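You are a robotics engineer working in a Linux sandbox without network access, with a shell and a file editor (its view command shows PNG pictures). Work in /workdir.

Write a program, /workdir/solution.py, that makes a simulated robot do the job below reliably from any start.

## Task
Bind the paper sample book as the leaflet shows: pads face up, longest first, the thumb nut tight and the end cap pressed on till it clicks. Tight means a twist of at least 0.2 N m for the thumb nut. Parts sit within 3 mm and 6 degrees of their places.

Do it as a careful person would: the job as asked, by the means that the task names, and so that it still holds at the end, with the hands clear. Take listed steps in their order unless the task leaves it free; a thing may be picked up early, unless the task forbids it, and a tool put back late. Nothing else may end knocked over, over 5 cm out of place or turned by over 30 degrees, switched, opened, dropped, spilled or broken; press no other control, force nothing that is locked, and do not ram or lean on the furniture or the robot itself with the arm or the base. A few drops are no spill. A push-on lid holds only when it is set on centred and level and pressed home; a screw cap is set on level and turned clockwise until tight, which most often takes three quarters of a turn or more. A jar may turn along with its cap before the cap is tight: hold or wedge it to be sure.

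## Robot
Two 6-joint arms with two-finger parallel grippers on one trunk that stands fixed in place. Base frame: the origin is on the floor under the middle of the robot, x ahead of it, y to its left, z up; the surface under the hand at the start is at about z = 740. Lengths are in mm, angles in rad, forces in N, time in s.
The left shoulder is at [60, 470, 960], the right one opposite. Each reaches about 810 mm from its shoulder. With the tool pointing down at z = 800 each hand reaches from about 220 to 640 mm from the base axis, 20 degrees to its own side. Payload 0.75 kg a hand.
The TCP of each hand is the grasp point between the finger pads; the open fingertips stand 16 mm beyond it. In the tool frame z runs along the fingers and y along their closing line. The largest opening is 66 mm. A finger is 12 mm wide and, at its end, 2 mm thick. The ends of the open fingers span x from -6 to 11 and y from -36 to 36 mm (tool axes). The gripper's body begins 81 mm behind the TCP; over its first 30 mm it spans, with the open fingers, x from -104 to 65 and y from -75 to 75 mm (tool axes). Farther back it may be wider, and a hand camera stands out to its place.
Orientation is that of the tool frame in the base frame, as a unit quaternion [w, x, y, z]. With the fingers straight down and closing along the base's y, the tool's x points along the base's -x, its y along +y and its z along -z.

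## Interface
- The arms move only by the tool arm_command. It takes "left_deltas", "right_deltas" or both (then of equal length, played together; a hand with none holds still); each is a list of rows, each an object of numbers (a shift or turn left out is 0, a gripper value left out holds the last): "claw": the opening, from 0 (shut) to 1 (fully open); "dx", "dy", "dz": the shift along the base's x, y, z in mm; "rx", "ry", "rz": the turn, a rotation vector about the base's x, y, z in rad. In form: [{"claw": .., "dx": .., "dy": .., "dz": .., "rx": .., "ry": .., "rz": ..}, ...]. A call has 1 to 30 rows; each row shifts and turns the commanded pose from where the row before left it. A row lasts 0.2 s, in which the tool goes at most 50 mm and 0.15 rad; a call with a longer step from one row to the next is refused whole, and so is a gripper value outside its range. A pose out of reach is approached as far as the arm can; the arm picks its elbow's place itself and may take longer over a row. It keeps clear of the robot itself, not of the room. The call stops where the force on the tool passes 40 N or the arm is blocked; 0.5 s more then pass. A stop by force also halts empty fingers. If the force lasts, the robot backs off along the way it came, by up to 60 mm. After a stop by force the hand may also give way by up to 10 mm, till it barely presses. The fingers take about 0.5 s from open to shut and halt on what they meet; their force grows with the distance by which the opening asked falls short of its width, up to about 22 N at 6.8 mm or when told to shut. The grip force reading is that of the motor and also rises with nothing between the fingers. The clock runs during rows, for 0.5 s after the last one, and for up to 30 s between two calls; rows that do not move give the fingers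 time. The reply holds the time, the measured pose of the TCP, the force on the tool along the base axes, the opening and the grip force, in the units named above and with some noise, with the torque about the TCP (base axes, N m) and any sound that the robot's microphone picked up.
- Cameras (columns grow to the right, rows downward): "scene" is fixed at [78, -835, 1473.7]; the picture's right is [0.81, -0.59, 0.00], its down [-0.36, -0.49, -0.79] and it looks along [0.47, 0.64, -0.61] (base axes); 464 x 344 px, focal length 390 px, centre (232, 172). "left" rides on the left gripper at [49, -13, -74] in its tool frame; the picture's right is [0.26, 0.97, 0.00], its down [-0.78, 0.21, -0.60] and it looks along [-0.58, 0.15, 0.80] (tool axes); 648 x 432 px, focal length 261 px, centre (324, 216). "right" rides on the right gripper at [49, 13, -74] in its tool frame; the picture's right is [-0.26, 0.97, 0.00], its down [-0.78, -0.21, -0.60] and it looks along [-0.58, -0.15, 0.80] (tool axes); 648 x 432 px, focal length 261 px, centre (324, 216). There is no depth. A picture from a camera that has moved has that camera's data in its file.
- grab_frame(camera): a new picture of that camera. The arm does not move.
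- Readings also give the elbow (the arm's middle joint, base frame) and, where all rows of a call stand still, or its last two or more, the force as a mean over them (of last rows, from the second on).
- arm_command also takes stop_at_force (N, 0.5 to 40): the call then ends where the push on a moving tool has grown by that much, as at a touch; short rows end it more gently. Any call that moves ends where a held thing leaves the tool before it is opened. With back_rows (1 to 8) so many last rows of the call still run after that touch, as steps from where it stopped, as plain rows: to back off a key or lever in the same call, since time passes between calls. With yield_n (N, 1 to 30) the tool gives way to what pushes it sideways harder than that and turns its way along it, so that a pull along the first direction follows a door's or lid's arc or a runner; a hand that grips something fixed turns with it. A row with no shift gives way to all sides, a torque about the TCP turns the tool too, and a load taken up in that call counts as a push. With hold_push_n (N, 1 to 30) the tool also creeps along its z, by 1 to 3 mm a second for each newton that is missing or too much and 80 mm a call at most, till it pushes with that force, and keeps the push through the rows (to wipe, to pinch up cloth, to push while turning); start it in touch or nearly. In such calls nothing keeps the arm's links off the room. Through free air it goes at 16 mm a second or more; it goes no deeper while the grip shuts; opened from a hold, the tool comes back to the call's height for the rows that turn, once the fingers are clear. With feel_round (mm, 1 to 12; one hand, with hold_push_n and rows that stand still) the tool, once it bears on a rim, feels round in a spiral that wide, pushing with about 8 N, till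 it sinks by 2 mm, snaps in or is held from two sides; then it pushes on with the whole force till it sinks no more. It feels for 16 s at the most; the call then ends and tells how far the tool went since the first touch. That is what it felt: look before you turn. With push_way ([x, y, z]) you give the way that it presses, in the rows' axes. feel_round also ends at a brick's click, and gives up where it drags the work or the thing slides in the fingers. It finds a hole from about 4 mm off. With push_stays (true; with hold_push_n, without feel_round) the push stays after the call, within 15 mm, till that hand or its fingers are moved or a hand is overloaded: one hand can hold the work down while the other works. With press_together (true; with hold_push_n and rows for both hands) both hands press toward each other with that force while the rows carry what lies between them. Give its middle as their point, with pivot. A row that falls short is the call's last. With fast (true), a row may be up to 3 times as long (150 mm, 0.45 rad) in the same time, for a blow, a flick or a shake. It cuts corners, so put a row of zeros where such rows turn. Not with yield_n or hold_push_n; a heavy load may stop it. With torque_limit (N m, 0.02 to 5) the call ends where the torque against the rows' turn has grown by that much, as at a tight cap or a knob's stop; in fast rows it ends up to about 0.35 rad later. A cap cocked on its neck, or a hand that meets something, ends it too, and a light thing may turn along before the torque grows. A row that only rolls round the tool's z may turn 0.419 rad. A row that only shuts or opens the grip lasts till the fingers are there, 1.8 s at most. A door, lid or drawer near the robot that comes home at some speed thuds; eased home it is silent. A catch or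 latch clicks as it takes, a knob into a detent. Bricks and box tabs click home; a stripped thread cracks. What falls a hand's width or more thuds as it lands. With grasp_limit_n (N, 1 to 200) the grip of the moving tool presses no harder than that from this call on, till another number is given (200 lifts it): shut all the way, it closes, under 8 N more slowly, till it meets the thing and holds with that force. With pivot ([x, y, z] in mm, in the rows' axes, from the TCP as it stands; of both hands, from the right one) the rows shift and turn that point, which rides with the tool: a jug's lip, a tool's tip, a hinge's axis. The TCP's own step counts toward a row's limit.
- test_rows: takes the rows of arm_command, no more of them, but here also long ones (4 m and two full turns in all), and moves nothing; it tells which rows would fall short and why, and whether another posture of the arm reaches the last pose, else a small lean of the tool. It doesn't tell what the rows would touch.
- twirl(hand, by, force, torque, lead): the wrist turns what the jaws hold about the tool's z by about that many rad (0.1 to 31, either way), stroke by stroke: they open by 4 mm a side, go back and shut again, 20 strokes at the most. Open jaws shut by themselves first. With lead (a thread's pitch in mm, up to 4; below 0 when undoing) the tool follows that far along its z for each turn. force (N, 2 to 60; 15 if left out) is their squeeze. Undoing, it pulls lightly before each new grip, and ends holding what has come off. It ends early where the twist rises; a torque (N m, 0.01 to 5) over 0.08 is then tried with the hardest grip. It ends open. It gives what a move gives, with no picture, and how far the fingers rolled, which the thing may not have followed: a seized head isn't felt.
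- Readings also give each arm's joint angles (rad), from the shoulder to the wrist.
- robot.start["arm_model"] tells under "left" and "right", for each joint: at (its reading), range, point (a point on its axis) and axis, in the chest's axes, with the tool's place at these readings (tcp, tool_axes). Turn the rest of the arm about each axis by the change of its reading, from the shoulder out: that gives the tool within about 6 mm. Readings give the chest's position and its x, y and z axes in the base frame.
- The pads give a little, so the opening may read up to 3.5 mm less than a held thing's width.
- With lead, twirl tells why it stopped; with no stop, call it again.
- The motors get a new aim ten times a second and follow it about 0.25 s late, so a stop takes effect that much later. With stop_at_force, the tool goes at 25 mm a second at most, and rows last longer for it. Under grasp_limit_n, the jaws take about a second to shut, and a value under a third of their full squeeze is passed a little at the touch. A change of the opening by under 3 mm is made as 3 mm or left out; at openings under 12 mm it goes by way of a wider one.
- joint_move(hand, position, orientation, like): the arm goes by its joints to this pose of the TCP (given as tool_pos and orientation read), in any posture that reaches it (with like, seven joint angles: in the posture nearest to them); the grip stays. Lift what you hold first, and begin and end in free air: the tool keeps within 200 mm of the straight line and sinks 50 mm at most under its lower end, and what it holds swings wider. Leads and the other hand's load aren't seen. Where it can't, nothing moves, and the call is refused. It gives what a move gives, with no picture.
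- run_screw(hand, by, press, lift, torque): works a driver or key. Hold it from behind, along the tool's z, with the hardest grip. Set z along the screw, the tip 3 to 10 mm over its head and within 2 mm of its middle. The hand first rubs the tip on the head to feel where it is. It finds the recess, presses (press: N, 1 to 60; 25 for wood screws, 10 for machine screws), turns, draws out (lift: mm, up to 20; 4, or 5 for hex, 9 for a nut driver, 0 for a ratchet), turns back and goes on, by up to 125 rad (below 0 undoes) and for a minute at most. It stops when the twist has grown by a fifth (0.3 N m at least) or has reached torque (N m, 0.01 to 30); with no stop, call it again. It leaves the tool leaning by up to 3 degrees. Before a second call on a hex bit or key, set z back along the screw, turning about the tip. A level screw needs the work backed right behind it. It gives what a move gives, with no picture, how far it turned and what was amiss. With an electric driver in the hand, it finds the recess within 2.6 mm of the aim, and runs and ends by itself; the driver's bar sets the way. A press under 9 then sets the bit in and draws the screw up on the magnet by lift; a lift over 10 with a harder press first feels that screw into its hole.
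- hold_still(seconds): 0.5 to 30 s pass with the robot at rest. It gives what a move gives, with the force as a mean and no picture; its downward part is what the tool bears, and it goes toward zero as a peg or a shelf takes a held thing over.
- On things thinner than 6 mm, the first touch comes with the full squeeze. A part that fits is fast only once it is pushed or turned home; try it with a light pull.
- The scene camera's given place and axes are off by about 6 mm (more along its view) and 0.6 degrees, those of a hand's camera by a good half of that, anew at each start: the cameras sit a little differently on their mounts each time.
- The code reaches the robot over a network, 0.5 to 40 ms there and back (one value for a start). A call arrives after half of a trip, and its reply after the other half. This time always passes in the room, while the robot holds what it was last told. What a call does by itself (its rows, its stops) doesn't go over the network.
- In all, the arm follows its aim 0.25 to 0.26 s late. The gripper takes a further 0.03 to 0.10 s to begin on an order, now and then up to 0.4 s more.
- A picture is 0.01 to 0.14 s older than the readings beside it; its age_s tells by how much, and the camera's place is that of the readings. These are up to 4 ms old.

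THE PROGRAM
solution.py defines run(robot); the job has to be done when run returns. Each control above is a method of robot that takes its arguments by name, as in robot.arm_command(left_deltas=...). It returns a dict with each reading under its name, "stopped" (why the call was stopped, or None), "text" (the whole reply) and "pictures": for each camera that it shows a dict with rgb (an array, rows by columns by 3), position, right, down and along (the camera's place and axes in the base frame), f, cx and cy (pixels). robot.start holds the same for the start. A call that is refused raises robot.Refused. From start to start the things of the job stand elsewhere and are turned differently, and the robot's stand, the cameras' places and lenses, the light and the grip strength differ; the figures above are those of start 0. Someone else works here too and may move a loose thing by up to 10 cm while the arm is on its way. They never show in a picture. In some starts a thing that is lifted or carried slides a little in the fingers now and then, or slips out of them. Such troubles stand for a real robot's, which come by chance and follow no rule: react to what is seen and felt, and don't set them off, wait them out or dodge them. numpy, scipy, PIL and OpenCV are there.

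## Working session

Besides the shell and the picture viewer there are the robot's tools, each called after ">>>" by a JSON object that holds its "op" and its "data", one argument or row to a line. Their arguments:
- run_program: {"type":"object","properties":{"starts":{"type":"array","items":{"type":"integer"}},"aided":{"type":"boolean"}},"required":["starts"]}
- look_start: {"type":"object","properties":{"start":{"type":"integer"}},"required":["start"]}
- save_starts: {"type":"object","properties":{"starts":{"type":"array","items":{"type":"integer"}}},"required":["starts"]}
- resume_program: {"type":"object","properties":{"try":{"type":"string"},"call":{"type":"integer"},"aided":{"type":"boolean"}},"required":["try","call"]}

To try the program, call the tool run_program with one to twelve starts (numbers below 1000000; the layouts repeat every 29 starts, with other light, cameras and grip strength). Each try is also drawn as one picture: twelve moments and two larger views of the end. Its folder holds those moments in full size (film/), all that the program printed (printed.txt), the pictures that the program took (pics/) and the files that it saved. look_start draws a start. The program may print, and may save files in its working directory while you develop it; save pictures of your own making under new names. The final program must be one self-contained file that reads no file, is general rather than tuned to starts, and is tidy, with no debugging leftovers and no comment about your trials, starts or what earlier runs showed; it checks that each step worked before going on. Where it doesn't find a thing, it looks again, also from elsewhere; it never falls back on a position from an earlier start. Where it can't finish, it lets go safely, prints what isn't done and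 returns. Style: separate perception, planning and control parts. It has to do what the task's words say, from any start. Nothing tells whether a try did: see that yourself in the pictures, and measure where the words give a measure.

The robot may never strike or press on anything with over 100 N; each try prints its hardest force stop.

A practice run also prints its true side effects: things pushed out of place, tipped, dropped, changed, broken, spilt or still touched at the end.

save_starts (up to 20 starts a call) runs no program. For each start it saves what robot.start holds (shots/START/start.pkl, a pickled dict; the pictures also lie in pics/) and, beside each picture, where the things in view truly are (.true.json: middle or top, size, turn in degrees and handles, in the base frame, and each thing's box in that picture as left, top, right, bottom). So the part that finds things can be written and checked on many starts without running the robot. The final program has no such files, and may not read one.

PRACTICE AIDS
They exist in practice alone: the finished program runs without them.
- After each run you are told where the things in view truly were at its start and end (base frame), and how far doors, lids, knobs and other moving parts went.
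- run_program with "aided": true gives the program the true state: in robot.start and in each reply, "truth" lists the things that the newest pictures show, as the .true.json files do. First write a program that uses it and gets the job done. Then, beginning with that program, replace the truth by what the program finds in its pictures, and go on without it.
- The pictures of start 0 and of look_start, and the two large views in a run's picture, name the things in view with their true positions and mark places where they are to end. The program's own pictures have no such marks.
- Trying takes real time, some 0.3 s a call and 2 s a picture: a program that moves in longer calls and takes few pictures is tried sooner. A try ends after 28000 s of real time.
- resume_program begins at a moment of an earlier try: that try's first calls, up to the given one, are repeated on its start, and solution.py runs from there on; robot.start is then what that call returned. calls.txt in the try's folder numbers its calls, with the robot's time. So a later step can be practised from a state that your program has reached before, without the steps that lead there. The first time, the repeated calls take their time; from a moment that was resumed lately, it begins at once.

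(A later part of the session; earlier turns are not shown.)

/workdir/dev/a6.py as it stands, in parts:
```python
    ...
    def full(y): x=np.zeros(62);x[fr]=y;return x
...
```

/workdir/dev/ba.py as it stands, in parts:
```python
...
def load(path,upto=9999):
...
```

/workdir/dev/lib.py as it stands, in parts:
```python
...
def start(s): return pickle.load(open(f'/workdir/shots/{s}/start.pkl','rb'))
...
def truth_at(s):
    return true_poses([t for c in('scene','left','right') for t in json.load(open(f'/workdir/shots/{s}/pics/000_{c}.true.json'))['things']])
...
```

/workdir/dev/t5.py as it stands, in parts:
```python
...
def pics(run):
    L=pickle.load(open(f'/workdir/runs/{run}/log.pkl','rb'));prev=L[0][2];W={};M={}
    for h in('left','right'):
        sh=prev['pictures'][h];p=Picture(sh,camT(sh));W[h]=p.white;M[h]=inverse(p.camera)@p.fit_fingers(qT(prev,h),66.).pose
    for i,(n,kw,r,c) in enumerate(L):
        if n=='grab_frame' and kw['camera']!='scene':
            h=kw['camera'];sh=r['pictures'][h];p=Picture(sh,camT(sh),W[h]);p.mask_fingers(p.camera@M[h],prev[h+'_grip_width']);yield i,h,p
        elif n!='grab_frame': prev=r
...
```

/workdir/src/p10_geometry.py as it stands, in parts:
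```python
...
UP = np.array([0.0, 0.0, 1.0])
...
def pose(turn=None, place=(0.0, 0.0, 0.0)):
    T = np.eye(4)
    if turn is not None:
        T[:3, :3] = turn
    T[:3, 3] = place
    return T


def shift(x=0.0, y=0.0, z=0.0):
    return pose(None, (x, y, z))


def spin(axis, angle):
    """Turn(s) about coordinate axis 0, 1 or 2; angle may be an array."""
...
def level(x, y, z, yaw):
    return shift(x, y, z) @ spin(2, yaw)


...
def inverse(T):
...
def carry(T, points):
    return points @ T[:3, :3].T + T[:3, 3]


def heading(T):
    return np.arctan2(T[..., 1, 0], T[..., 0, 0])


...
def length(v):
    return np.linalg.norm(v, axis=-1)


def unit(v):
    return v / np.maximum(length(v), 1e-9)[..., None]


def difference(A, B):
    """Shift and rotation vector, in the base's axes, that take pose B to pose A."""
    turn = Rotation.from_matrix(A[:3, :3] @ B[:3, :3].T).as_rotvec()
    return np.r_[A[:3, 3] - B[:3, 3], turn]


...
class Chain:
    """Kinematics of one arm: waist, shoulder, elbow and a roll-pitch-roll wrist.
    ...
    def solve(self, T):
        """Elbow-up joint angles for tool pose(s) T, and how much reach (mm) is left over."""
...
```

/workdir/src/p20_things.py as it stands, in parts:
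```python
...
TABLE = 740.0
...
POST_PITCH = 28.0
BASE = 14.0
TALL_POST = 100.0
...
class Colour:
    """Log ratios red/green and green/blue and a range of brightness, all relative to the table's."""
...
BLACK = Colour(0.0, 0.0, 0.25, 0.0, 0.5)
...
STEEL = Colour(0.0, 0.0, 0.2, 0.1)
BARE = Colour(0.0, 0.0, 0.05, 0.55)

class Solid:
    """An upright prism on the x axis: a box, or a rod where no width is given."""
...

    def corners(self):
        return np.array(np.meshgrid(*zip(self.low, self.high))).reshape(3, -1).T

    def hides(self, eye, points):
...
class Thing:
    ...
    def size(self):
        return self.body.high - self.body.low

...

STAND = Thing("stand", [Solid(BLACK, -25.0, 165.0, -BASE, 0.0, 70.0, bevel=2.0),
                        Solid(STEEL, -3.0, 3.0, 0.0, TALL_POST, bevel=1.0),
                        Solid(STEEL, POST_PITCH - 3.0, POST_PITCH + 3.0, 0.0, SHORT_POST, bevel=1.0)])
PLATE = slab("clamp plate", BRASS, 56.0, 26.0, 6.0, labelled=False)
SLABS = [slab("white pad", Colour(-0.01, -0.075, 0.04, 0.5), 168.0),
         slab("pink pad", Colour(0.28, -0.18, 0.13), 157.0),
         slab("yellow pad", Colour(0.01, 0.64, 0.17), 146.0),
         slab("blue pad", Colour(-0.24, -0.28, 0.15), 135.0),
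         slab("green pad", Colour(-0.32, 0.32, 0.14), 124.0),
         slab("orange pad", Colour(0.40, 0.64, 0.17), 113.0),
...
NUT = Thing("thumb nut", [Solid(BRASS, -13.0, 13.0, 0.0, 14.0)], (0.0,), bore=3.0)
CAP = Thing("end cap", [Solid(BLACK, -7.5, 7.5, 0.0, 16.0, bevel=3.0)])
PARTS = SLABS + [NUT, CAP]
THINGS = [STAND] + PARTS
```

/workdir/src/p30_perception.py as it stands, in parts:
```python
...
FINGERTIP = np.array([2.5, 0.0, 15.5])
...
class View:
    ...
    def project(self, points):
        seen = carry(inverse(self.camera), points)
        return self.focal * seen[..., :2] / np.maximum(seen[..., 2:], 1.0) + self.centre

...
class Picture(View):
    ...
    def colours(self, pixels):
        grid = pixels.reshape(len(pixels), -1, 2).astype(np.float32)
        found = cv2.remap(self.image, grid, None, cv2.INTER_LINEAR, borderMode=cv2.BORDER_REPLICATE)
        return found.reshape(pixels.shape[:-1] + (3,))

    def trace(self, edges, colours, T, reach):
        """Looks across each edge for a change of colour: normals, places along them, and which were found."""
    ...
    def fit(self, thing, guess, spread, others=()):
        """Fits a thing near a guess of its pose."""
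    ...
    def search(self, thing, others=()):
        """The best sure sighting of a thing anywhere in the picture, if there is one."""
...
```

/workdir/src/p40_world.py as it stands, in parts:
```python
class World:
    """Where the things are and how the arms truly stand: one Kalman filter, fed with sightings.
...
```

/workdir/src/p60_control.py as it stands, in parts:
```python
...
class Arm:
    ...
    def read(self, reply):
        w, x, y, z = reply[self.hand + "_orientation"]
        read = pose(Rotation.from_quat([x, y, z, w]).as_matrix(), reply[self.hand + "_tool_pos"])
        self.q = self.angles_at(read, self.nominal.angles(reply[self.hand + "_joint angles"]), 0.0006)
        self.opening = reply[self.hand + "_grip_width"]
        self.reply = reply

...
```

View /workdir/v/m.png

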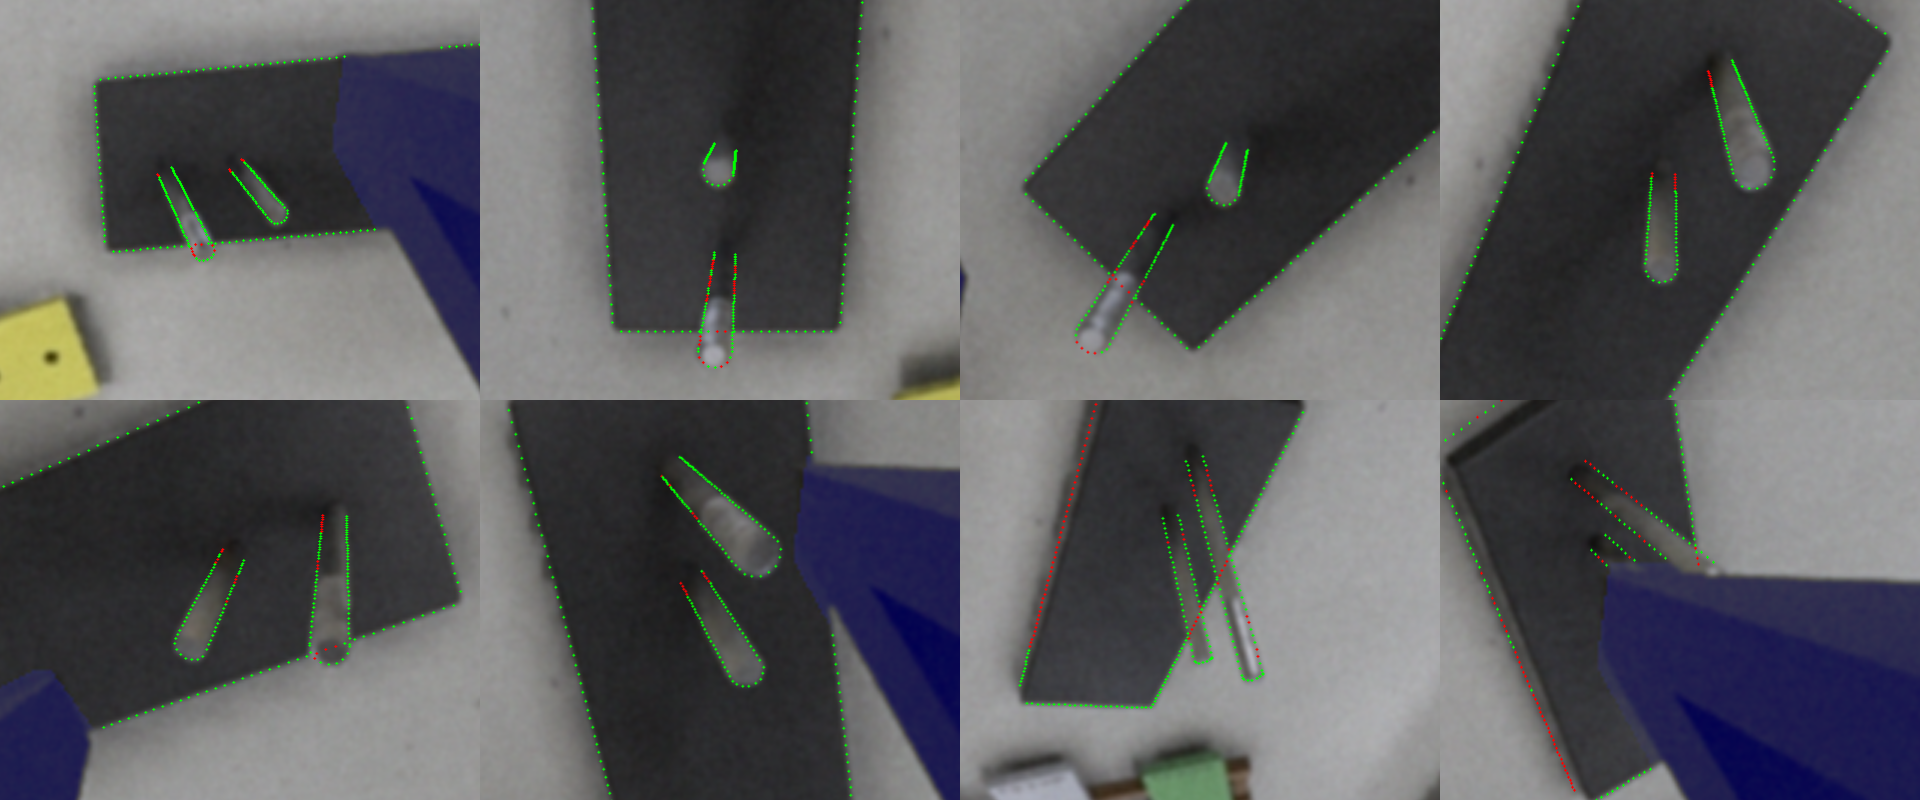

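```bash
cd /workdir/dev && cat > t7.py <<'E'
from t5 import *
import sys
def stand(v):
    back,front,thick,w,h1,h2,x2,r,b0,b1=v
    return Thing('stand',[Solid(BLACK,back,front,-thick,0.,w,b0),Solid(STEEL,-r,r,0,h1,bevel=b1),Solid(STEEL,x2-r,x2+r,0,h2,bevel=b1)])
S=[]
for run in('011_start0','006_start0','006_start5'):
    for i,h,p in pics(run):
        if run[:3]=='011' and i>24: break
        g=p.search(STAND)
        if g and g.share>.4 and length(g.pose[:3,3]-p.eye)<360: S.append([p,g.pose,run,h])
# mean edge profile across the base's top outline
for p,T,run,h in S[:18:2]:
    g=p.fit(STAND,T,[1.5]*3+[.02]*3);e=g.edges;n,pl,f=p.trace(e,[s.colour for s in STAND.solids],g.pose,2)
    m=(e.kinds==0)&(e.solids==0)&g.matched;u=p.project(carry(g.pose,e.points));u=u+n*(pl-(u*n).sum(1))[:,None]
    st=np.arange(-4,4.1,.5);pr=p.colours(u[m][:,None]+st[:,None]*n[m][:,None]).mean(2);pr=np.median(pr,0)
    print(run,h,int(length(T[:3,3]-p.eye)),pr)
E
OMP_NUM_THREADS=1 python3 t7.py
```

```text
011_start0 right 323 [0.26 0.26 0.26 0.26 0.26 0.28 0.32 0.4  0.49 0.58 0.65 0.69 0.71 0.72 0.73 0.73 0.74]
011_start0 right 224 [0.27 0.27 0.27 0.27 0.27 0.28 0.31 0.37 0.44 0.5  0.56 0.59 0.61 0.62 0.62 0.63 0.63]
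011_start0 right 215 [0.33 0.33 0.33 0.33 0.33 0.35 0.38 0.45 0.52 0.59 0.64 0.68 0.7  0.7  0.71 0.71 0.72]
006_start0 right 281 [0.37 0.37 0.37 0.37 0.38 0.4  0.44 0.52 0.61 0.7  0.78 0.81 0.83 0.84 0.84 0.85 0.85]
006_start0 right 244 [0.27 0.27 0.26 0.26 0.26 0.28 0.32 0.38 0.46 0.54 0.61 0.65 0.67 0.68 0.68 0.69 0.69]
006_start0 right 267 [0.37 0.37 0.37 0.38 0.39 0.41 0.47 0.56 0.66 0.77 0.86 0.91 0.94 0.94 0.95 0.94 0.94]
006_start5 right 231 [0.27 0.27 0.27 0.26 0.26 0.27 0.3  0.37 0.48 0.59 0.66 0.69 0.71 0.71 0.71 0.72 0.72]
006_start5 right 249 [0.34 0.34 0.33 0.33 0.32 0.31 0.33 0.38 0.46 0.55 0.61 0.64 0.64 0.64 0.65 0.65 0.66]
006_start5 right 333 [0.42 0.42 0.42 0.42 0.41 0.43 0.47 0.56 0.7  0.84 0.92 0.96 0.96 0.96 0.96 0.96 0.96]
```

```bash
cd /workdir/dev && cat > show.py <<'E'
import pickle,sys,numpy as np
L=pickle.load(open(f'/workdir/runs/{sys.argv[1]}/log.pkl','rb'));a,b=int(sys.argv[2]),int(sys.argv[3])
for i,e in enumerate(L):
    n,kw,r=e[:3]
    if not a<=i<=b: continue
    if n=='grab_frame': print(i,'pic',kw['camera']);continue
    if n=='start' or not isinstance(r,dict): print(i,n,kw if n!='start' else '',r if n!='start' else '');continue
    h=kw.get('hand') or('left' if 'left_deltas' in kw else 'right')
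    rows=kw.get(h+'_deltas');d=''
    if rows: d=f"{len(rows)}r "+' '.join(f"{sum(x.get(k,0) for x in rows):.1f}" for k in('dx','dy','dz'))+(f" claw {rows[-1]['claw']:.2f}" if 'claw' in rows[-1] else '')
    ex=[l for l in r['text'].split('\n') if not l.startswith(('left','right','chest','time','stops so','truth'))]
    print(i,n[:5],h[0],d,{k:v for k,v in kw.items() if k not in(h+'_deltas','hand','position','orientation','like')} or '',r['time_s'],r[h+'_tool_pos'],np.round(np.delete(r[h+'_joint angles'],2),2).tolist(),r[h+'_force'],r[h+'_grip_width'],ex or '')
E
python3 show.py 011_start0 24 70; cd ..; P=runs/011_start0/pics; ls $P | grep right.png | tr '\n' ' '
```

```text
24 pic right
25 arm_c r 1r 0.0 0.0 0.0 claw 0.61  21.7 [604.0, -180.1, 838.4] [0.52, 1.23, 0.23, -0.08, 1.6, 0.0] [-5.8, -2.2, 2.6] 40.0 
26 arm_c r 7r -7.3 -5.7 -77.3  23.3 [595.2, -187.1, 776.1] [0.52, 1.24, 0.43, -0.09, 1.46, 0.01] [8.9, 5.3, 1.0] 40.0 
27 arm_c r 7r -39.1 -19.5 -73.0  24.4 [571.8, -199.6, 755.2] [0.51, 1.2, 0.57, -0.08, 1.46, 0.02] [29.2, 15.5, 12.5] 39.8 
28 arm_c r 1r 0.0 0.0 0.0 claw 0.00  25.5 [568.6, -201.6, 755.0] [0.51, 1.19, 0.59, -0.08, 1.46, 0.01] [18.4, 8.9, 15.1] 0.0 
29 arm_c r 5r -22.2 -14.1 82.0  27.1 [532.1, -220.9, 795.5] [0.52, 1.11, 0.64, -0.08, 1.68, 0.02] [28.4, 15.9, -3.8] 0.0 
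30 pic right
31 joint r   28.4 [511.3, -229.1, 866.0] [0.52, 1.21, 0.24, -0.08, 2.15, 0.02] [-5.0, -4.3, 1.5] 0.0 
32 joint r   30.4 [424.8, -200.4, 836.0] [0.67, 0.61, 1.44, -0.08, 1.26, -1.53] [14.5, 11.5, -3.8] 0.0 
33 pic right
34 arm_c r 7r 16.2 -25.1 -14.8  32.6 [438.8, -224.8, 821.4] [0.61, 0.63, 1.46, -0.08, 1.22, -1.6] [11.9, 9.1, -3.8] 0.0 
35 arm_c r 12r 11.7 10.9 -5.5  35.6 [448.8, -216.3, 812.1] [0.61, 0.64, 1.47, -0.08, 1.13, -1.59] [4.8, 3.4, -5.6] 0.0 
36 arm_c r 13r -2.5 -4.2 1.6  38.7 [445.2, -219.1, 812.9] [0.61, 0.64, 1.47, -0.08, 1.15, -1.59] [-0.9, -0.6, -8.1] 0.0 
37 arm_c r 12r 13.8 9.9 49.4  41.6 [460.4, -208.3, 861.4] [0.61, 0.54, 1.47, -0.08, 1.13, -1.59] [1.3, 1.7, -6.8] 0.0 
38 arm_c r 3r -4.2 -2.7 -0.6  42.8 [458.6, -209.2, 863.2] [0.61, 0.53, 1.47, -0.08, 1.14, -1.59] [7.0, 4.4, -6.2] 0.0 
39 pic right
40 arm_c r 5r -3.7 -2.4 -42.7  44.3 [457.8, -210.2, 839.6] [0.61, 0.58, 1.48, -0.08, 1.11, -1.59] [2.3, 2.3, 4.8] 0.0 
41 pic right
42 twirl r  {'by': 6.3, 'force': 15, 'torque': 0.25, 'lead': 1.5} 46.4 [457.5, -210.4, 838.9] [0.61, 0.58, 1.48, -0.08, 1.11, -1.59] [1.5, 0.5, 4.4] 0.0 ['fingers rolled: 0.0', 'strokes: 0', 'stopped: the jaws are shut, and hold nothing']
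43 pic right
44 twirl r  {'by': 6.3, 'force': 15, 'torque': 0.25, 'lead': 1.5} 48.5 [457.3, -210.6, 838.4] [0.61, 0.58, 1.48, -0.08, 1.11, -1.59] [-0.4, 1.4, 3.8] 0.0 ['fingers rolled: 0.0', 'strokes: 0', 'stopped: the jaws are shut, and hold nothing']
45 pic right
46 twirl r  {'by': 12.6, 'force': 15, 'torque': 0.25, 'lead': 1.5} 50.6 [457.2, -210.8, 838.0] [0.61, 0.58, 1.48, -0.08, 1.11, -1.59] [0.3, 0.1, 4.4] 0.0 ['fingers rolled: 0.0', 'strokes: 0', 'stopped: the jaws are shut, and hold nothing']
47 pic right
48 joint r   51.4 [457.6, -210.8, 837.8] [0.61, 0.58, 1.48, -0.08, 1.1, -1.59] [-3.2, -2.8, 3.2] 0.0 
49 arm_c r 1r 0.0 0.0 0.0 claw 1.00  52.5 [458.0, -211.1, 837.7] [0.61, 0.58, 1.48, -0.09, 1.1, -1.59] [-7.0, -4.4, 1.6] 66.0 
50 arm_c r 5r 2.7 1.6 63.5  54.2 [459.0, -209.9, 883.1] [0.61, 0.52, 1.42, -0.08, 1.22, -1.6] [3.1, 2.3, -5.3] 66.0 
51 pic right
52 joint r   55.1 [460.4, -211.0, 921.4] [0.61, 0.48, 1.36, -0.09, 1.32, -1.6] [0.1, -0.4, -7.2] 66.0 
53 joint r   57.0 [429.2, -283.3, 898.4] [0.5, 0.28, 1.75, -0.09, 1.09, 0.0] [13.1, 8.1, -0.9] 66.0 
54 joint r   58.1 [423.3, -285.6, 779.2] [0.5, 0.52, 1.85, -0.09, 0.8, 0.0] [3.3, -0.2, 4.5] 66.0 
55 pic right
56 arm_c r 1r 0.0 0.0 0.0 claw 0.61  59.1 [422.0, -286.3, 776.9] [0.5, 0.52, 1.85, -0.09, 0.8, 0.0] [-4.9, -2.7, 3.2] 40.0 
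57 arm_c r 3r -2.4 2.0 -27.2  60.2 [420.8, -286.6, 755.9] [0.5, 0.57, 1.86, -0.09, 0.74, -0.01] [3.0, -0.5, 20.3] 39.4 
58 arm_c r 4r 8.6 5.2 0.5  61.5 [421.3, -286.4, 755.8] [0.5, 0.56, 1.86, -0.09, 0.74, -0.02] [-15.1, -12.2, 30.7] 39.6 
59 arm_c r 1r 0.0 0.0 0.0 claw 0.00  62.3 [419.1, -277.9, 756.1] [0.52, 0.56, 1.86, -0.08, 0.73, 0.0] [-0.2, 1.7, 1.4] 24.6 ['stopped in row 1 (right hand): the force on the tool passed its limit at 40 N (the readings are from after the stop); the commanded pose is now the measured one']
60 arm_c r 5r 13.3 8.0 63.4  63.9 [427.8, -275.4, 807.0] [0.52, 0.44, 1.85, -0.08, 0.81, -0.0] [-1.6, -0.6, -8.3] 24.8 
61 pic right
62 joint r   65.0 [429.2, -277.1, 919.9] [0.52, 0.26, 1.72, -0.08, 1.14, 0.0] [-0.9, -0.9, -8.3] 24.8 
63 joint r   66.8 [421.0, -153.7, 884.5] [0.75, 0.52, 1.42, -0.08, 1.21, -1.43] [-12.2, -11.3, -1.3] 24.8 
64 pic right
65 arm_c r 4r 22.3 -21.4 3.1  68.2 [441.0, -172.0, 878.5] [0.7, 0.52, 1.44, -0.08, 1.16, -1.48] [11.1, 9.5, 0.7] 24.8 
66 arm_c r 4r -8.3 -8.8 -24.4  69.6 [435.7, -178.9, 867.0] [0.69, 0.53, 1.46, -0.09, 1.16, -1.5] [0.2, 1.4, 3.5] 24.8 
67 arm_c r 4r 8.7 7.2 23.5  70.9 [439.6, -176.9, 869.9] [0.69, 0.53, 1.45, -0.09, 1.15, -1.5] [-0.4, -0.5, -7.3] 24.8 
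68 arm_c r 3r -5.6 -1.8 0.4  72.0 [438.1, -177.6, 872.6] [0.69, 0.52, 1.45, -0.09, 1.16, -1.51] [12.8, 9.3, -4.1] 24.8 
69 arm_c r 3r 4.1 3.5 2.9  73.2 [438.8, -175.8, 873.8] [0.69, 0.52, 1.45, -0.08, 1.16, -1.5] [-1.3, -0.7, -6.9] 24.8 
70 pic right
000_right.png 003_right.png 006_right.png 008_right.png 010_right.png 013_right.png 015_right.png 017_right.png 019_right.png 022_right.png 024_right.png 027_right.png 035_right.png 038_right.png 046_right.png 049_right.png 051_right.png 053_right.png 056_right.png 060_right.png 065_right.png 072_right.png 075_right.png 082_right.png 091_right.png 094_right.png 
```

```bash
cd /workdir && python3 - <<'E'
p='src/p20_things.py';s=open(p).read()
s=s.replace("Solid(BLACK, -25.0, 165.0, -BASE, 0.0, 70.0, bevel=2.0)","Solid(BLACK, -24.9, 165.4, -BASE, 0.0, 69.7, bevel=0.5)")
s=s.replace("TALL_POST, bevel=1.0)","TALL_POST, bevel=0.1)").replace("SHORT_POST, bevel=1.0)","SHORT_POST, bevel=0.1)")
s=s.replace("16.0, bevel=3.0)","16.0, bevel=3.0)")
s=s.replace('BARE = Colour(','WOOD = Colour(0.24, 0.3, 0.12, 0.12)\nBARE = Colour(')
s=s.replace('''    def corners(self):
        return np.array(np.meshgrid(*zip(self.low, self.high))).reshape(3, -1).T
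''','''    def skin(self):
        """Points that stand for it as an obstacle: its top, and the axis of a tall one."""
        axis = np.linspace(self.middle * [1, 1, 0], self.middle * [1, 1, 0] + self.high[2] * UP, 12)
        if self.round:
            return np.vstack([self.rim[::2] + self.high[2] * UP, axis])
        xs, ys = (np.linspace(a, b, int((b - a) / 9) + 2) for a, b in zip(self.low[:2], self.high[:2]))
        return np.array(list(product(xs, ys, [self.high[2]])))
''')
s=s.replace('''THINGS = [STAND] + PARTS
''','''THINGS = [STAND] + PARTS
SEATS = dict(zip(SLABS + [NUT], np.cumsum([0.0] + [part.size[2] for part in SLABS])))
SEATS[CAP] = TALL_POST - 10.0
''')
open(p,'w').write(s)
E
cat > src/p50_planning.py <<'E'


# =============================================================================
# Planning: grasps, clearance, routes for the parts, and places to look from.
# =============================================================================

FULL_OPENING = 66.0
DOWN = pose(np.diag([-1.0, 1.0, -1.0]))  # fingers straight down, the camera toward -x
TIP_CORNERS = np.array([[7.7, 0.0, 15.8], [-2.5, 0.0, 15.0]])
HAND_BODY = np.array([[-104.0, -75.0, -220.0], [65.0, 75.0, -81.0]])
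CAMERA_BODY = np.array([[45.0, -40.0, -81.0], [72.0, 40.0, -68.0]])
HOVER = 45.0


@dataclass
class Grasp:
    tool: np.ndarray  # in the part's frame, as the fingers come down
    held: np.ndarray  # the same, once they have shut and the part has turned flat against them
    width: float
    opening: float
    cost: float
    binding: bool  # whether the part can go on the posts in this grasp


def grasps_for(part):
    """Edge grasps: the tool leans about its closing line, away from the camera's side if positive."""
    body, (long, wide, thick) = part.body, part.size
    if body.round:
        holds = [(0.0, turn, wide, True) for turn in np.arange(24) * np.pi / 12]
    else:
        spots = [POST_PITCH / 2] + ([] if part is PLATE else [body.middle[0], body.high[0] - 14.0])
        holds = [(x, turn, wide, x == spots[0]) for x in spots for turn in (0.0, np.pi)]
        holds += [(body.middle[0], turn, long, False) for turn in (-np.pi / 2, np.pi / 2) if long < 60.0]
    twists = [0.0] if body.round else [0.0, -0.17, 0.17, -0.33, 0.33, -0.48, 0.48]
    floor = 1.5 if body.round else 0.3
    grasps = []
    for (x, turn, width, binding), lean, twist in product(holds, np.arange(-0.8, 0.7, 0.2).round(1), twists):
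        span = (width + 10.0 * abs(np.sin(twist))) / np.cos(twist)
        if span > FULL_OPENING - 5.0:
            continue
        aslant = spin(1, lean) @ DOWN @ shift(0.0 if body.round else -FINGERTIP[0])
        back = (floor - thick / 2 - carry(aslant, TIP_CORNERS)[:, 2].min()) / np.cos(lean)
        held, tool = (shift(x, 0.0, thick / 2) @ spin(2, turn + extra) @ aslant @ shift(z=-back) for extra in (0, twist))
        cost = 2.0 * (lean - 0.2 * (not body.round)) ** 2 + 8.0 * abs(twist) + abs(x - body.middle[0]) / 60.0
        binding &= twist == 0.0 and (lean == 0.0 if body.round else abs(lean) < 0.5)
        grasps.append(Grasp(tool, held, width, min(FULL_OPENING, span + 18.0), cost, binding))
    return grasps


def strain(chain, tools):
    """How near tool poses come to the arm's limits and singularities; infinite beyond them."""
    q, spare = chain.solve(tools)
    room = np.minimum(q - chain.limits[:, 0], chain.limits[:, 1] - q)
    room[..., 4] = np.minimum(room[..., 4], q[..., 4] - 0.2)
    cost = np.exp(-np.maximum(room, 0.0) / 0.15).sum(axis=-1) + np.exp(-np.maximum(spare, 0.0) / 30.0) + 0.2 * q[..., 3] ** 2
    return np.where((room.min(axis=-1) > 0.025) & (spare > 3.0) & (np.abs(q[..., 3]) < 2.0), cost, np.inf)


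def clearance(tools, opening, points, shut=None, load=None):
    """Least distance from the hand at these poses to the points, the table and the leaflet at its back.

    The fingers count from their opening to shut; load is a held part and its pose in the tool frame.
    """
    tools = tools.reshape(-1, 4, 4)
    corners = np.array(list(product(*HAND_BODY.T)) + list(product(*CAMERA_BODY.T)))
    if load:
        corners = np.vstack([corners, carry(load[1], np.array(list(product(*zip(load[0].body.low, load[0].body.high)))))])
    corners = corners @ tools[:, :3, :3].transpose(0, 2, 1) + tools[:, None, :3, 3]
    height = corners[..., 2] - TABLE
    least = np.minimum(height, 0.8 * (735.0 + 0.7 * height - corners[..., 0])).min(axis=1)
    if len(points) == 0:
        return least

    def outside(box, spots):
        return np.maximum(box[0] - spots, spots - box[1]).max(axis=-1)

    seen = (points.astype(np.float32) - tools[:, None, :3, 3]) @ tools[:, :3, :3]
    x, y, back = seen[..., 0], np.abs(seen[..., 1]), FINGERTIP[2] - seen[..., 2]
    inner = np.reshape(opening if shut is None else shut, (-1, 1)) / 2
    outer = np.reshape(opening, (-1, 1)) / 2 + 3.0
    fingers = np.max([-back, -3.0 - 0.36 * back - x, x - 8.0 - 0.2 * back, inner - y, y - outer - 0.43 * back], axis=0)
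    gaps = [fingers, outside(HAND_BODY, seen), outside(CAMERA_BODY, seen)]
    if load:
        gaps.append(outside((load[0].body.low, load[0].body.high), carry(inverse(load[1]), seen)))
    return np.minimum(least, np.min(gaps, axis=(0, 2)))


def backed(tools, distance):
    return tools @ shift(z=-distance)


def release_height(part):
    """A part is let go just over its seat, but never so low that the tall post could meet the hand."""
    return max(SEATS[part] + 1.5, 8.0)


@dataclass
class Route:
    hand: str
    grasp: Grasp
    cost: float
    spot: np.ndarray = None  # where the part is put down on its way; None if it goes to the posts


class Planner:
    def __init__(self, world, eyes):
        self.world, self.eyes = world, eyes
        self.grasps = {part: grasps_for(part) for part in PARTS}

    def obstacles(self, without=(), near=None, within=260.0):
        places = [(thing, T) for thing, T in self.eyes.places() if thing not in without]
        points = np.vstack([carry(T, solid.skin()) for thing, T in places for solid in thing.solids] + [np.zeros((0, 3))])
        return points if near is None else points[length(points[:, :2] - near[:2]) < within]

    def pick_costs(self, hand, part, T, rails=np.zeros((0, 3))):
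        """What each of a part's grasps costs a hand where the part lies at T."""
        chain, grasps = self.world.chain(hand), self.grasps[part]
        tools = T @ np.array([grasp.tool for grasp in grasps])
        costs = strain(chain, tools) + 0.3 * strain(chain, backed(tools, HOVER)) + [grasp.cost for grasp in grasps]
        fit = np.flatnonzero(np.isfinite(costs))
        if len(fit):
            openings, widths = np.array([[grasps[k].opening, grasps[k].width] for k in fit]).T
            rails = rails[rails[:, 2] > carry(T, part.body.rim)[:, 2].min() + 3.0]
            room = clearance(tools[fit], openings, np.vstack([self.obstacles([part], T[:3, 3]), rails]), widths)
            costs[fit] += np.where(room > 1.0, 4.0 * np.exp(-np.maximum(room, 0.0) / 4.0), 20.0 - 2.0 * room)
            costs[fit[room < -4.0]] = np.inf
        return costs

    def bind_costs(self, hand, part, stand):
        """What it costs a hand to bring a part down the posts in each of its grasps."""
        chain, grasps = self.world.chain(hand), self.grasps[part]
        held = np.array([grasp.held for grasp in grasps])
        costs = np.where([grasp.binding for grasp in grasps], 0.0, np.inf)
        for height in (release_height(part), TALL_POST + 25.0):
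            if part.body.round:
                costs += strain(chain, self.upright(hand, carry(stand, height * UP) + held[0, 2, 3] * UP, 0.0))
            else:
                costs += strain(chain, stand @ shift(z=height) @ held)
        if not part.body.round:
            costs += [1.5 * (grasp.tool[0, 0] > 0) for grasp in grasps]  # the holes are best seen on the camera's side
        return costs

    def upright(self, hand, point, roll):
        """The tool straight down at a point, with its last joint at the given angle."""
        T = shift(*point) @ DOWN
        return T @ spin(2, roll - self.world.chain(hand).solve(T)[0][5])

    def can_bind(self, hand, stand):
        return all(np.isfinite(self.bind_costs(hand, part, stand)).any() for part in (SLABS[0], PLATE, NUT))

    def route(self, part, hands, rails=np.zeros((0, 3))):
        """The cheapest way for one of the hands to take a part to the posts, or else to a handier spot."""
        stand, T = self.world.poses[STAND], self.world.poses[part]
        binds = {hand: self.bind_costs(hand, part, stand) for hand in self.world.nominal}
        picks = {hand: self.pick_costs(hand, part, T, rails) for hand in hands}
        routes = []
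        for hand in hands:
            costs = picks[hand] + binds[hand]
            routes.append(Route(hand, self.grasps[part][costs.argmin()], costs.min()))
        if min(route.cost for route in routes) > 12.0:
            spots, spot_costs = self.spots(part, binds)
            for hand in hands:
                for k in np.argsort(picks[hand])[:6]:
                    if np.isfinite(picks[hand][k]) and len(spots):
                        costs = spot_costs + strain(self.world.chain(hand), spots @ self.grasps[part][k].held)
                        costs += length(spots[:, :2, 3] - T[:2, 3]) / 500.0
                        routes.append(Route(hand, self.grasps[part][k], 8.0 + picks[hand][k] + costs.min(),
                                            spots[costs.argmin()]))
        best = min(routes, key=lambda route: route.cost)
        return best if np.isfinite(best.cost) else None

    def spots(self, part, binds):
        """Free places on the table from which a hand can bind the part, and their costs."""
        body = part.body
        yaws = [0.0] if body.round and False else np.arange(12) * np.pi / 6
        spots = np.array([level(x, y, TABLE, yaw) for x in np.arange(260.0, 520.0, 24.0)
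                          for y in np.arange(-480.0, 481.0, 24.0) for yaw in yaws]) @ shift(-body.middle[0])
        outline = body.skin()[::3] @ spots[:, :3, :3].transpose(0, 2, 1) + spots[:, None, :3, 3]
        room = self.eyes.floor.room(outline, self.obstacles([part])).min(axis=1)
        spots, room = spots[room > 22.0], room[room > 22.0]
        costs = np.full(len(spots), np.inf)
        for hand, bind in binds.items():
            for k in np.argsort(bind)[:1 if body.round else 4]:
                grasp = self.grasps[part][k]
                costs = np.minimum(costs, bind[k] + grasp.cost + strain(self.world.chain(hand), spots @ grasp.tool))
        costs += 4.0 * np.exp(-(room - 22.0) / 15.0)
        costs += 3.0 * np.exp(-(length(spots[:, :2, 3] - self.world.poses[STAND][:2, 3]) - 60.0) / 30.0)
        return spots[np.isfinite(costs)], costs[np.isfinite(costs)]
E
cat > dev/t8.py <<'E'
from lib import *
class Floor:
    def __init__(s,pts): s.pts=pts
    def room(s,outline,points):
        from scipy.spatial import cKDTree
        return np.minimum(cKDTree(np.vstack([points,s.pts])[:,:2]).query(outline[...,:2])[0],outline[...,0]-200)
class FE:
    def __init__(s,w,rails): s.w=w;s.floor=Floor(rails)
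    def places(s,without=None): return [(t,T) for t,T in s.w.poses.items() if t is not without]
def setup(s):
    st=start(s);tr=truth_at(s);w=World({h:Chain(st['arm_model'][h],st['chest position']) for h in('left','right')});w.poses=dict(tr)
    mid=lambda k:carry(tr[SLABS[k]],SLABS[k].body.middle)
    rails=[]
    for a,b in((4,3),(6,8),(2,1)):
        if SLABS[a] in tr:
            u=unit(mid(b)-mid(a));rails+=[mid(a)+u*t+np.cross(UP,u)*y for t in np.arange(-40,211,6) for y in(-24,24)]
    u=np.cross(UP,tr[SLABS[7]][:3,0]);rails+=[mid(7)+u*t+np.cross(UP,u)*y for t in np.arange(-40,211,6) for y in(-24,24)]
    rails=np.array(rails);rails[:,2]=752
    return w,Planner(w,FE(w,rails)),rails
if __name__=='__main__':
  for s in range(29):
    w,P,rails=setup(s);S=w.poses[STAND];t0=time.time()
    d={h:length((S[:3,3]-w.nominal[h].base[:3,3])[:2]) for h in w.nominal};h=min(d,key=d.get);out=f"{s:2d} {h[0]} {d[h]:.0f} {int(P.can_bind(h,S))} yaw{np.degrees(heading(S)):.0f}"
    if not P.can_bind(h,S): S[:2,3]-=unit((S[:3,3]-w.nominal[h].base[:3,3])[:2])*(d[h]-575)
    for part in PARTS:
        if part not in w.poses: continue
        r=P.route(part,['left','right'])
        if r is None: out+=f" {part.name[:3]}:NONE"
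        elif r.spot is None: out+=f" {part.name[:3]}:{r.hand[0]}"
        else:
            tw=np.degrees(length(difference(r.grasp.tool,r.grasp.held)[3:]));out+=f" {part.name[:3]}:{r.hand[0].upper()}{'' if tw<1 else int(tw)}"+(f"({r.cost:.0f})" if r.cost>22 else '')
        del w.poses[part]
    print(out,f'{time.time()-t0:.1f}s')
E
cd dev; OMP_NUM_THREADS=1 python3 t8.py
```

```text
 0 r 476 1 yaw80 whi:L pin:R18 yel:r blu:L gre:L ora:r pur:L cre:r red:NONE cov:L18 cla:r thu:R end:r 2.0s
 1 r 534 1 yaw174 whi:L pin:R9 yel:r blu:L9 gre:r ora:r pur:L cre:r red:L cov:L cla:r thu:L end:R 1.8s
 2 r 518 1 yaw4 whi:L pin:R27 yel:r blu:L27 gre:L ora:r pur:L cre:r red:L cov:L cla:R thu:r end:R 2.1s
 3 r 734 0 yaw-178 whi:L pin:R yel:R blu:L gre:L ora:r pur:L cre:r red:L cov:L cla:r thu:r end:L 2.2s
 4 r 493 1 yaw173 whi:L pin:R9 yel:r blu:R gre:L ora:r pur:L cre:r red:L cov:L cla:r thu:R 1.9s
 5 r 490 1 yaw18 whi:L pin:R yel:r blu:L27 gre:L ora:r pur:L cre:r red:L9 cov:L cla:R thu:L end:R 2.2s
 6 l 608 0 yaw1 whi:l pin:R9 yel:R blu:L27 gre:l ora:R pur:l cre:R red:L9 cov:l cla:R thu:R end:l 2.0s
 7 r 592 0 yaw-92 whi:L pin:r yel:r blu:L gre:L ora:r pur:L cre:r red:L cov:L cla:r thu:R 1.7s
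 8 r 471 1 yaw135 whi:L pin:R9 yel:r blu:L27 gre:L ora:r pur:L cre:r red:L cov:L cla:r thu:R end:R 2.0s
 9 r 603 0 yaw162 whi:L pin:r yel:r blu:L27 gre:L ora:r pur:L cre:r red:L cov:L cla:R18 thu:R end:L 1.9s
10 r 495 1 yaw-96 whi:l pin:r yel:r blu:R gre:l ora:r pur:l cre:r red:NONE cov:l cla:r thu:R 0.9s
11 r 608 0 yaw168 whi:L pin:R yel:r blu:L18 gre:L ora:r pur:L cre:r red:L cov:l cla:r thu:R end:R 1.8s
12 r 510 1 yaw147 whi:L pin:r yel:r blu:L gre:r ora:r pur:L cre:r red:L cov:L cla:R thu:R end:r 1.6s
13 r 556 1 yaw-9 whi:L pin:r yel:r blu:L gre:L ora:r pur:L cre:r red:NONE cov:L cla:r thu:R end:r 1.5s
14 r 510 1 yaw4 whi:L pin:R18 yel:r blu:L gre:L ora:r pur:L cre:r red:L27 cov:L cla:r thu:R end:r 1.6s
15 r 426 1 yaw15 whi:L pin:r yel:r blu:R gre:L ora:r pur:L cre:r red:NONE cov:L cla:r thu:R end:r 1.1s
16 r 533 1 yaw-162 whi:r pin:r yel:r blu:R18 gre:r ora:r pur:L cre:r red:L9 cov:L cla:r thu:L end:r 1.0s
17 r 542 1 yaw-6 whi:L pin:R9 yel:r blu:L gre:L ora:r pur:L cre:r red:L cov:L cla:r thu:R end:r 1.8s
18 l 600 0 yaw-84 whi:l pin:R18 yel:R blu:L27 gre:l ora:R pur:l cre:R red:l cov:l cla:R thu:l end:R 1.7s
19 l 555 1 yaw-101 whi:l pin:r yel:r blu:L27 gre:l ora:r cre:r red:NONE cov:l cla:r thu:L 0.7s
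20 r 503 1 yaw-22 whi:L pin:R yel:r blu:L gre:L ora:r pur:L cre:r red:L cov:L cla:r thu:R end:r 1.7s
21 l 645 0 yaw-93 whi:l pin:R yel:R blu:L18 gre:l ora:R pur:l cre:R red:l cov:l cla:R thu:R end:R 1.7s
22 r 457 1 yaw165 whi:R pin:r yel:r blu:R gre:r ora:r pur:L cre:r red:L cov:L cla:r thu:R end:r 1.3s
23 r 413 1 yaw48 whi:L pin:R yel:r blu:R18 gre:L ora:r pur:L cre:r red:L18 cov:L cla:r thu:R 1.8s
24 r 648 0 yaw73 whi:L pin:R yel:r blu:L18 gre:L ora:R pur:L cre:r red:L cov:L cla:r thu:R end:r 2.0s
25 r 436 1 yaw115 whi:R pin:r yel:r blu:R gre:r ora:r pur:L cre:r red:L cov:L cla:r thu:R 1.3s
26 l 612 0 yaw-89 whi:l pin:R18 yel:r blu:l gre:l ora:r pur:l cre:r red:L9 cov:l cla:r thu:R end:R 0.9s
27 r 537 1 yaw75 whi:L pin:r yel:r blu:L gre:L ora:r pur:L cre:r red:L cov:L cla:r thu:r end:r 1.0s
28 r 532 1 yaw170 whi:L pin:R yel:r blu:R gre:L ora:r pur:L cre:r red:L cov:L cla:r thu:R end:r 1.1s
```

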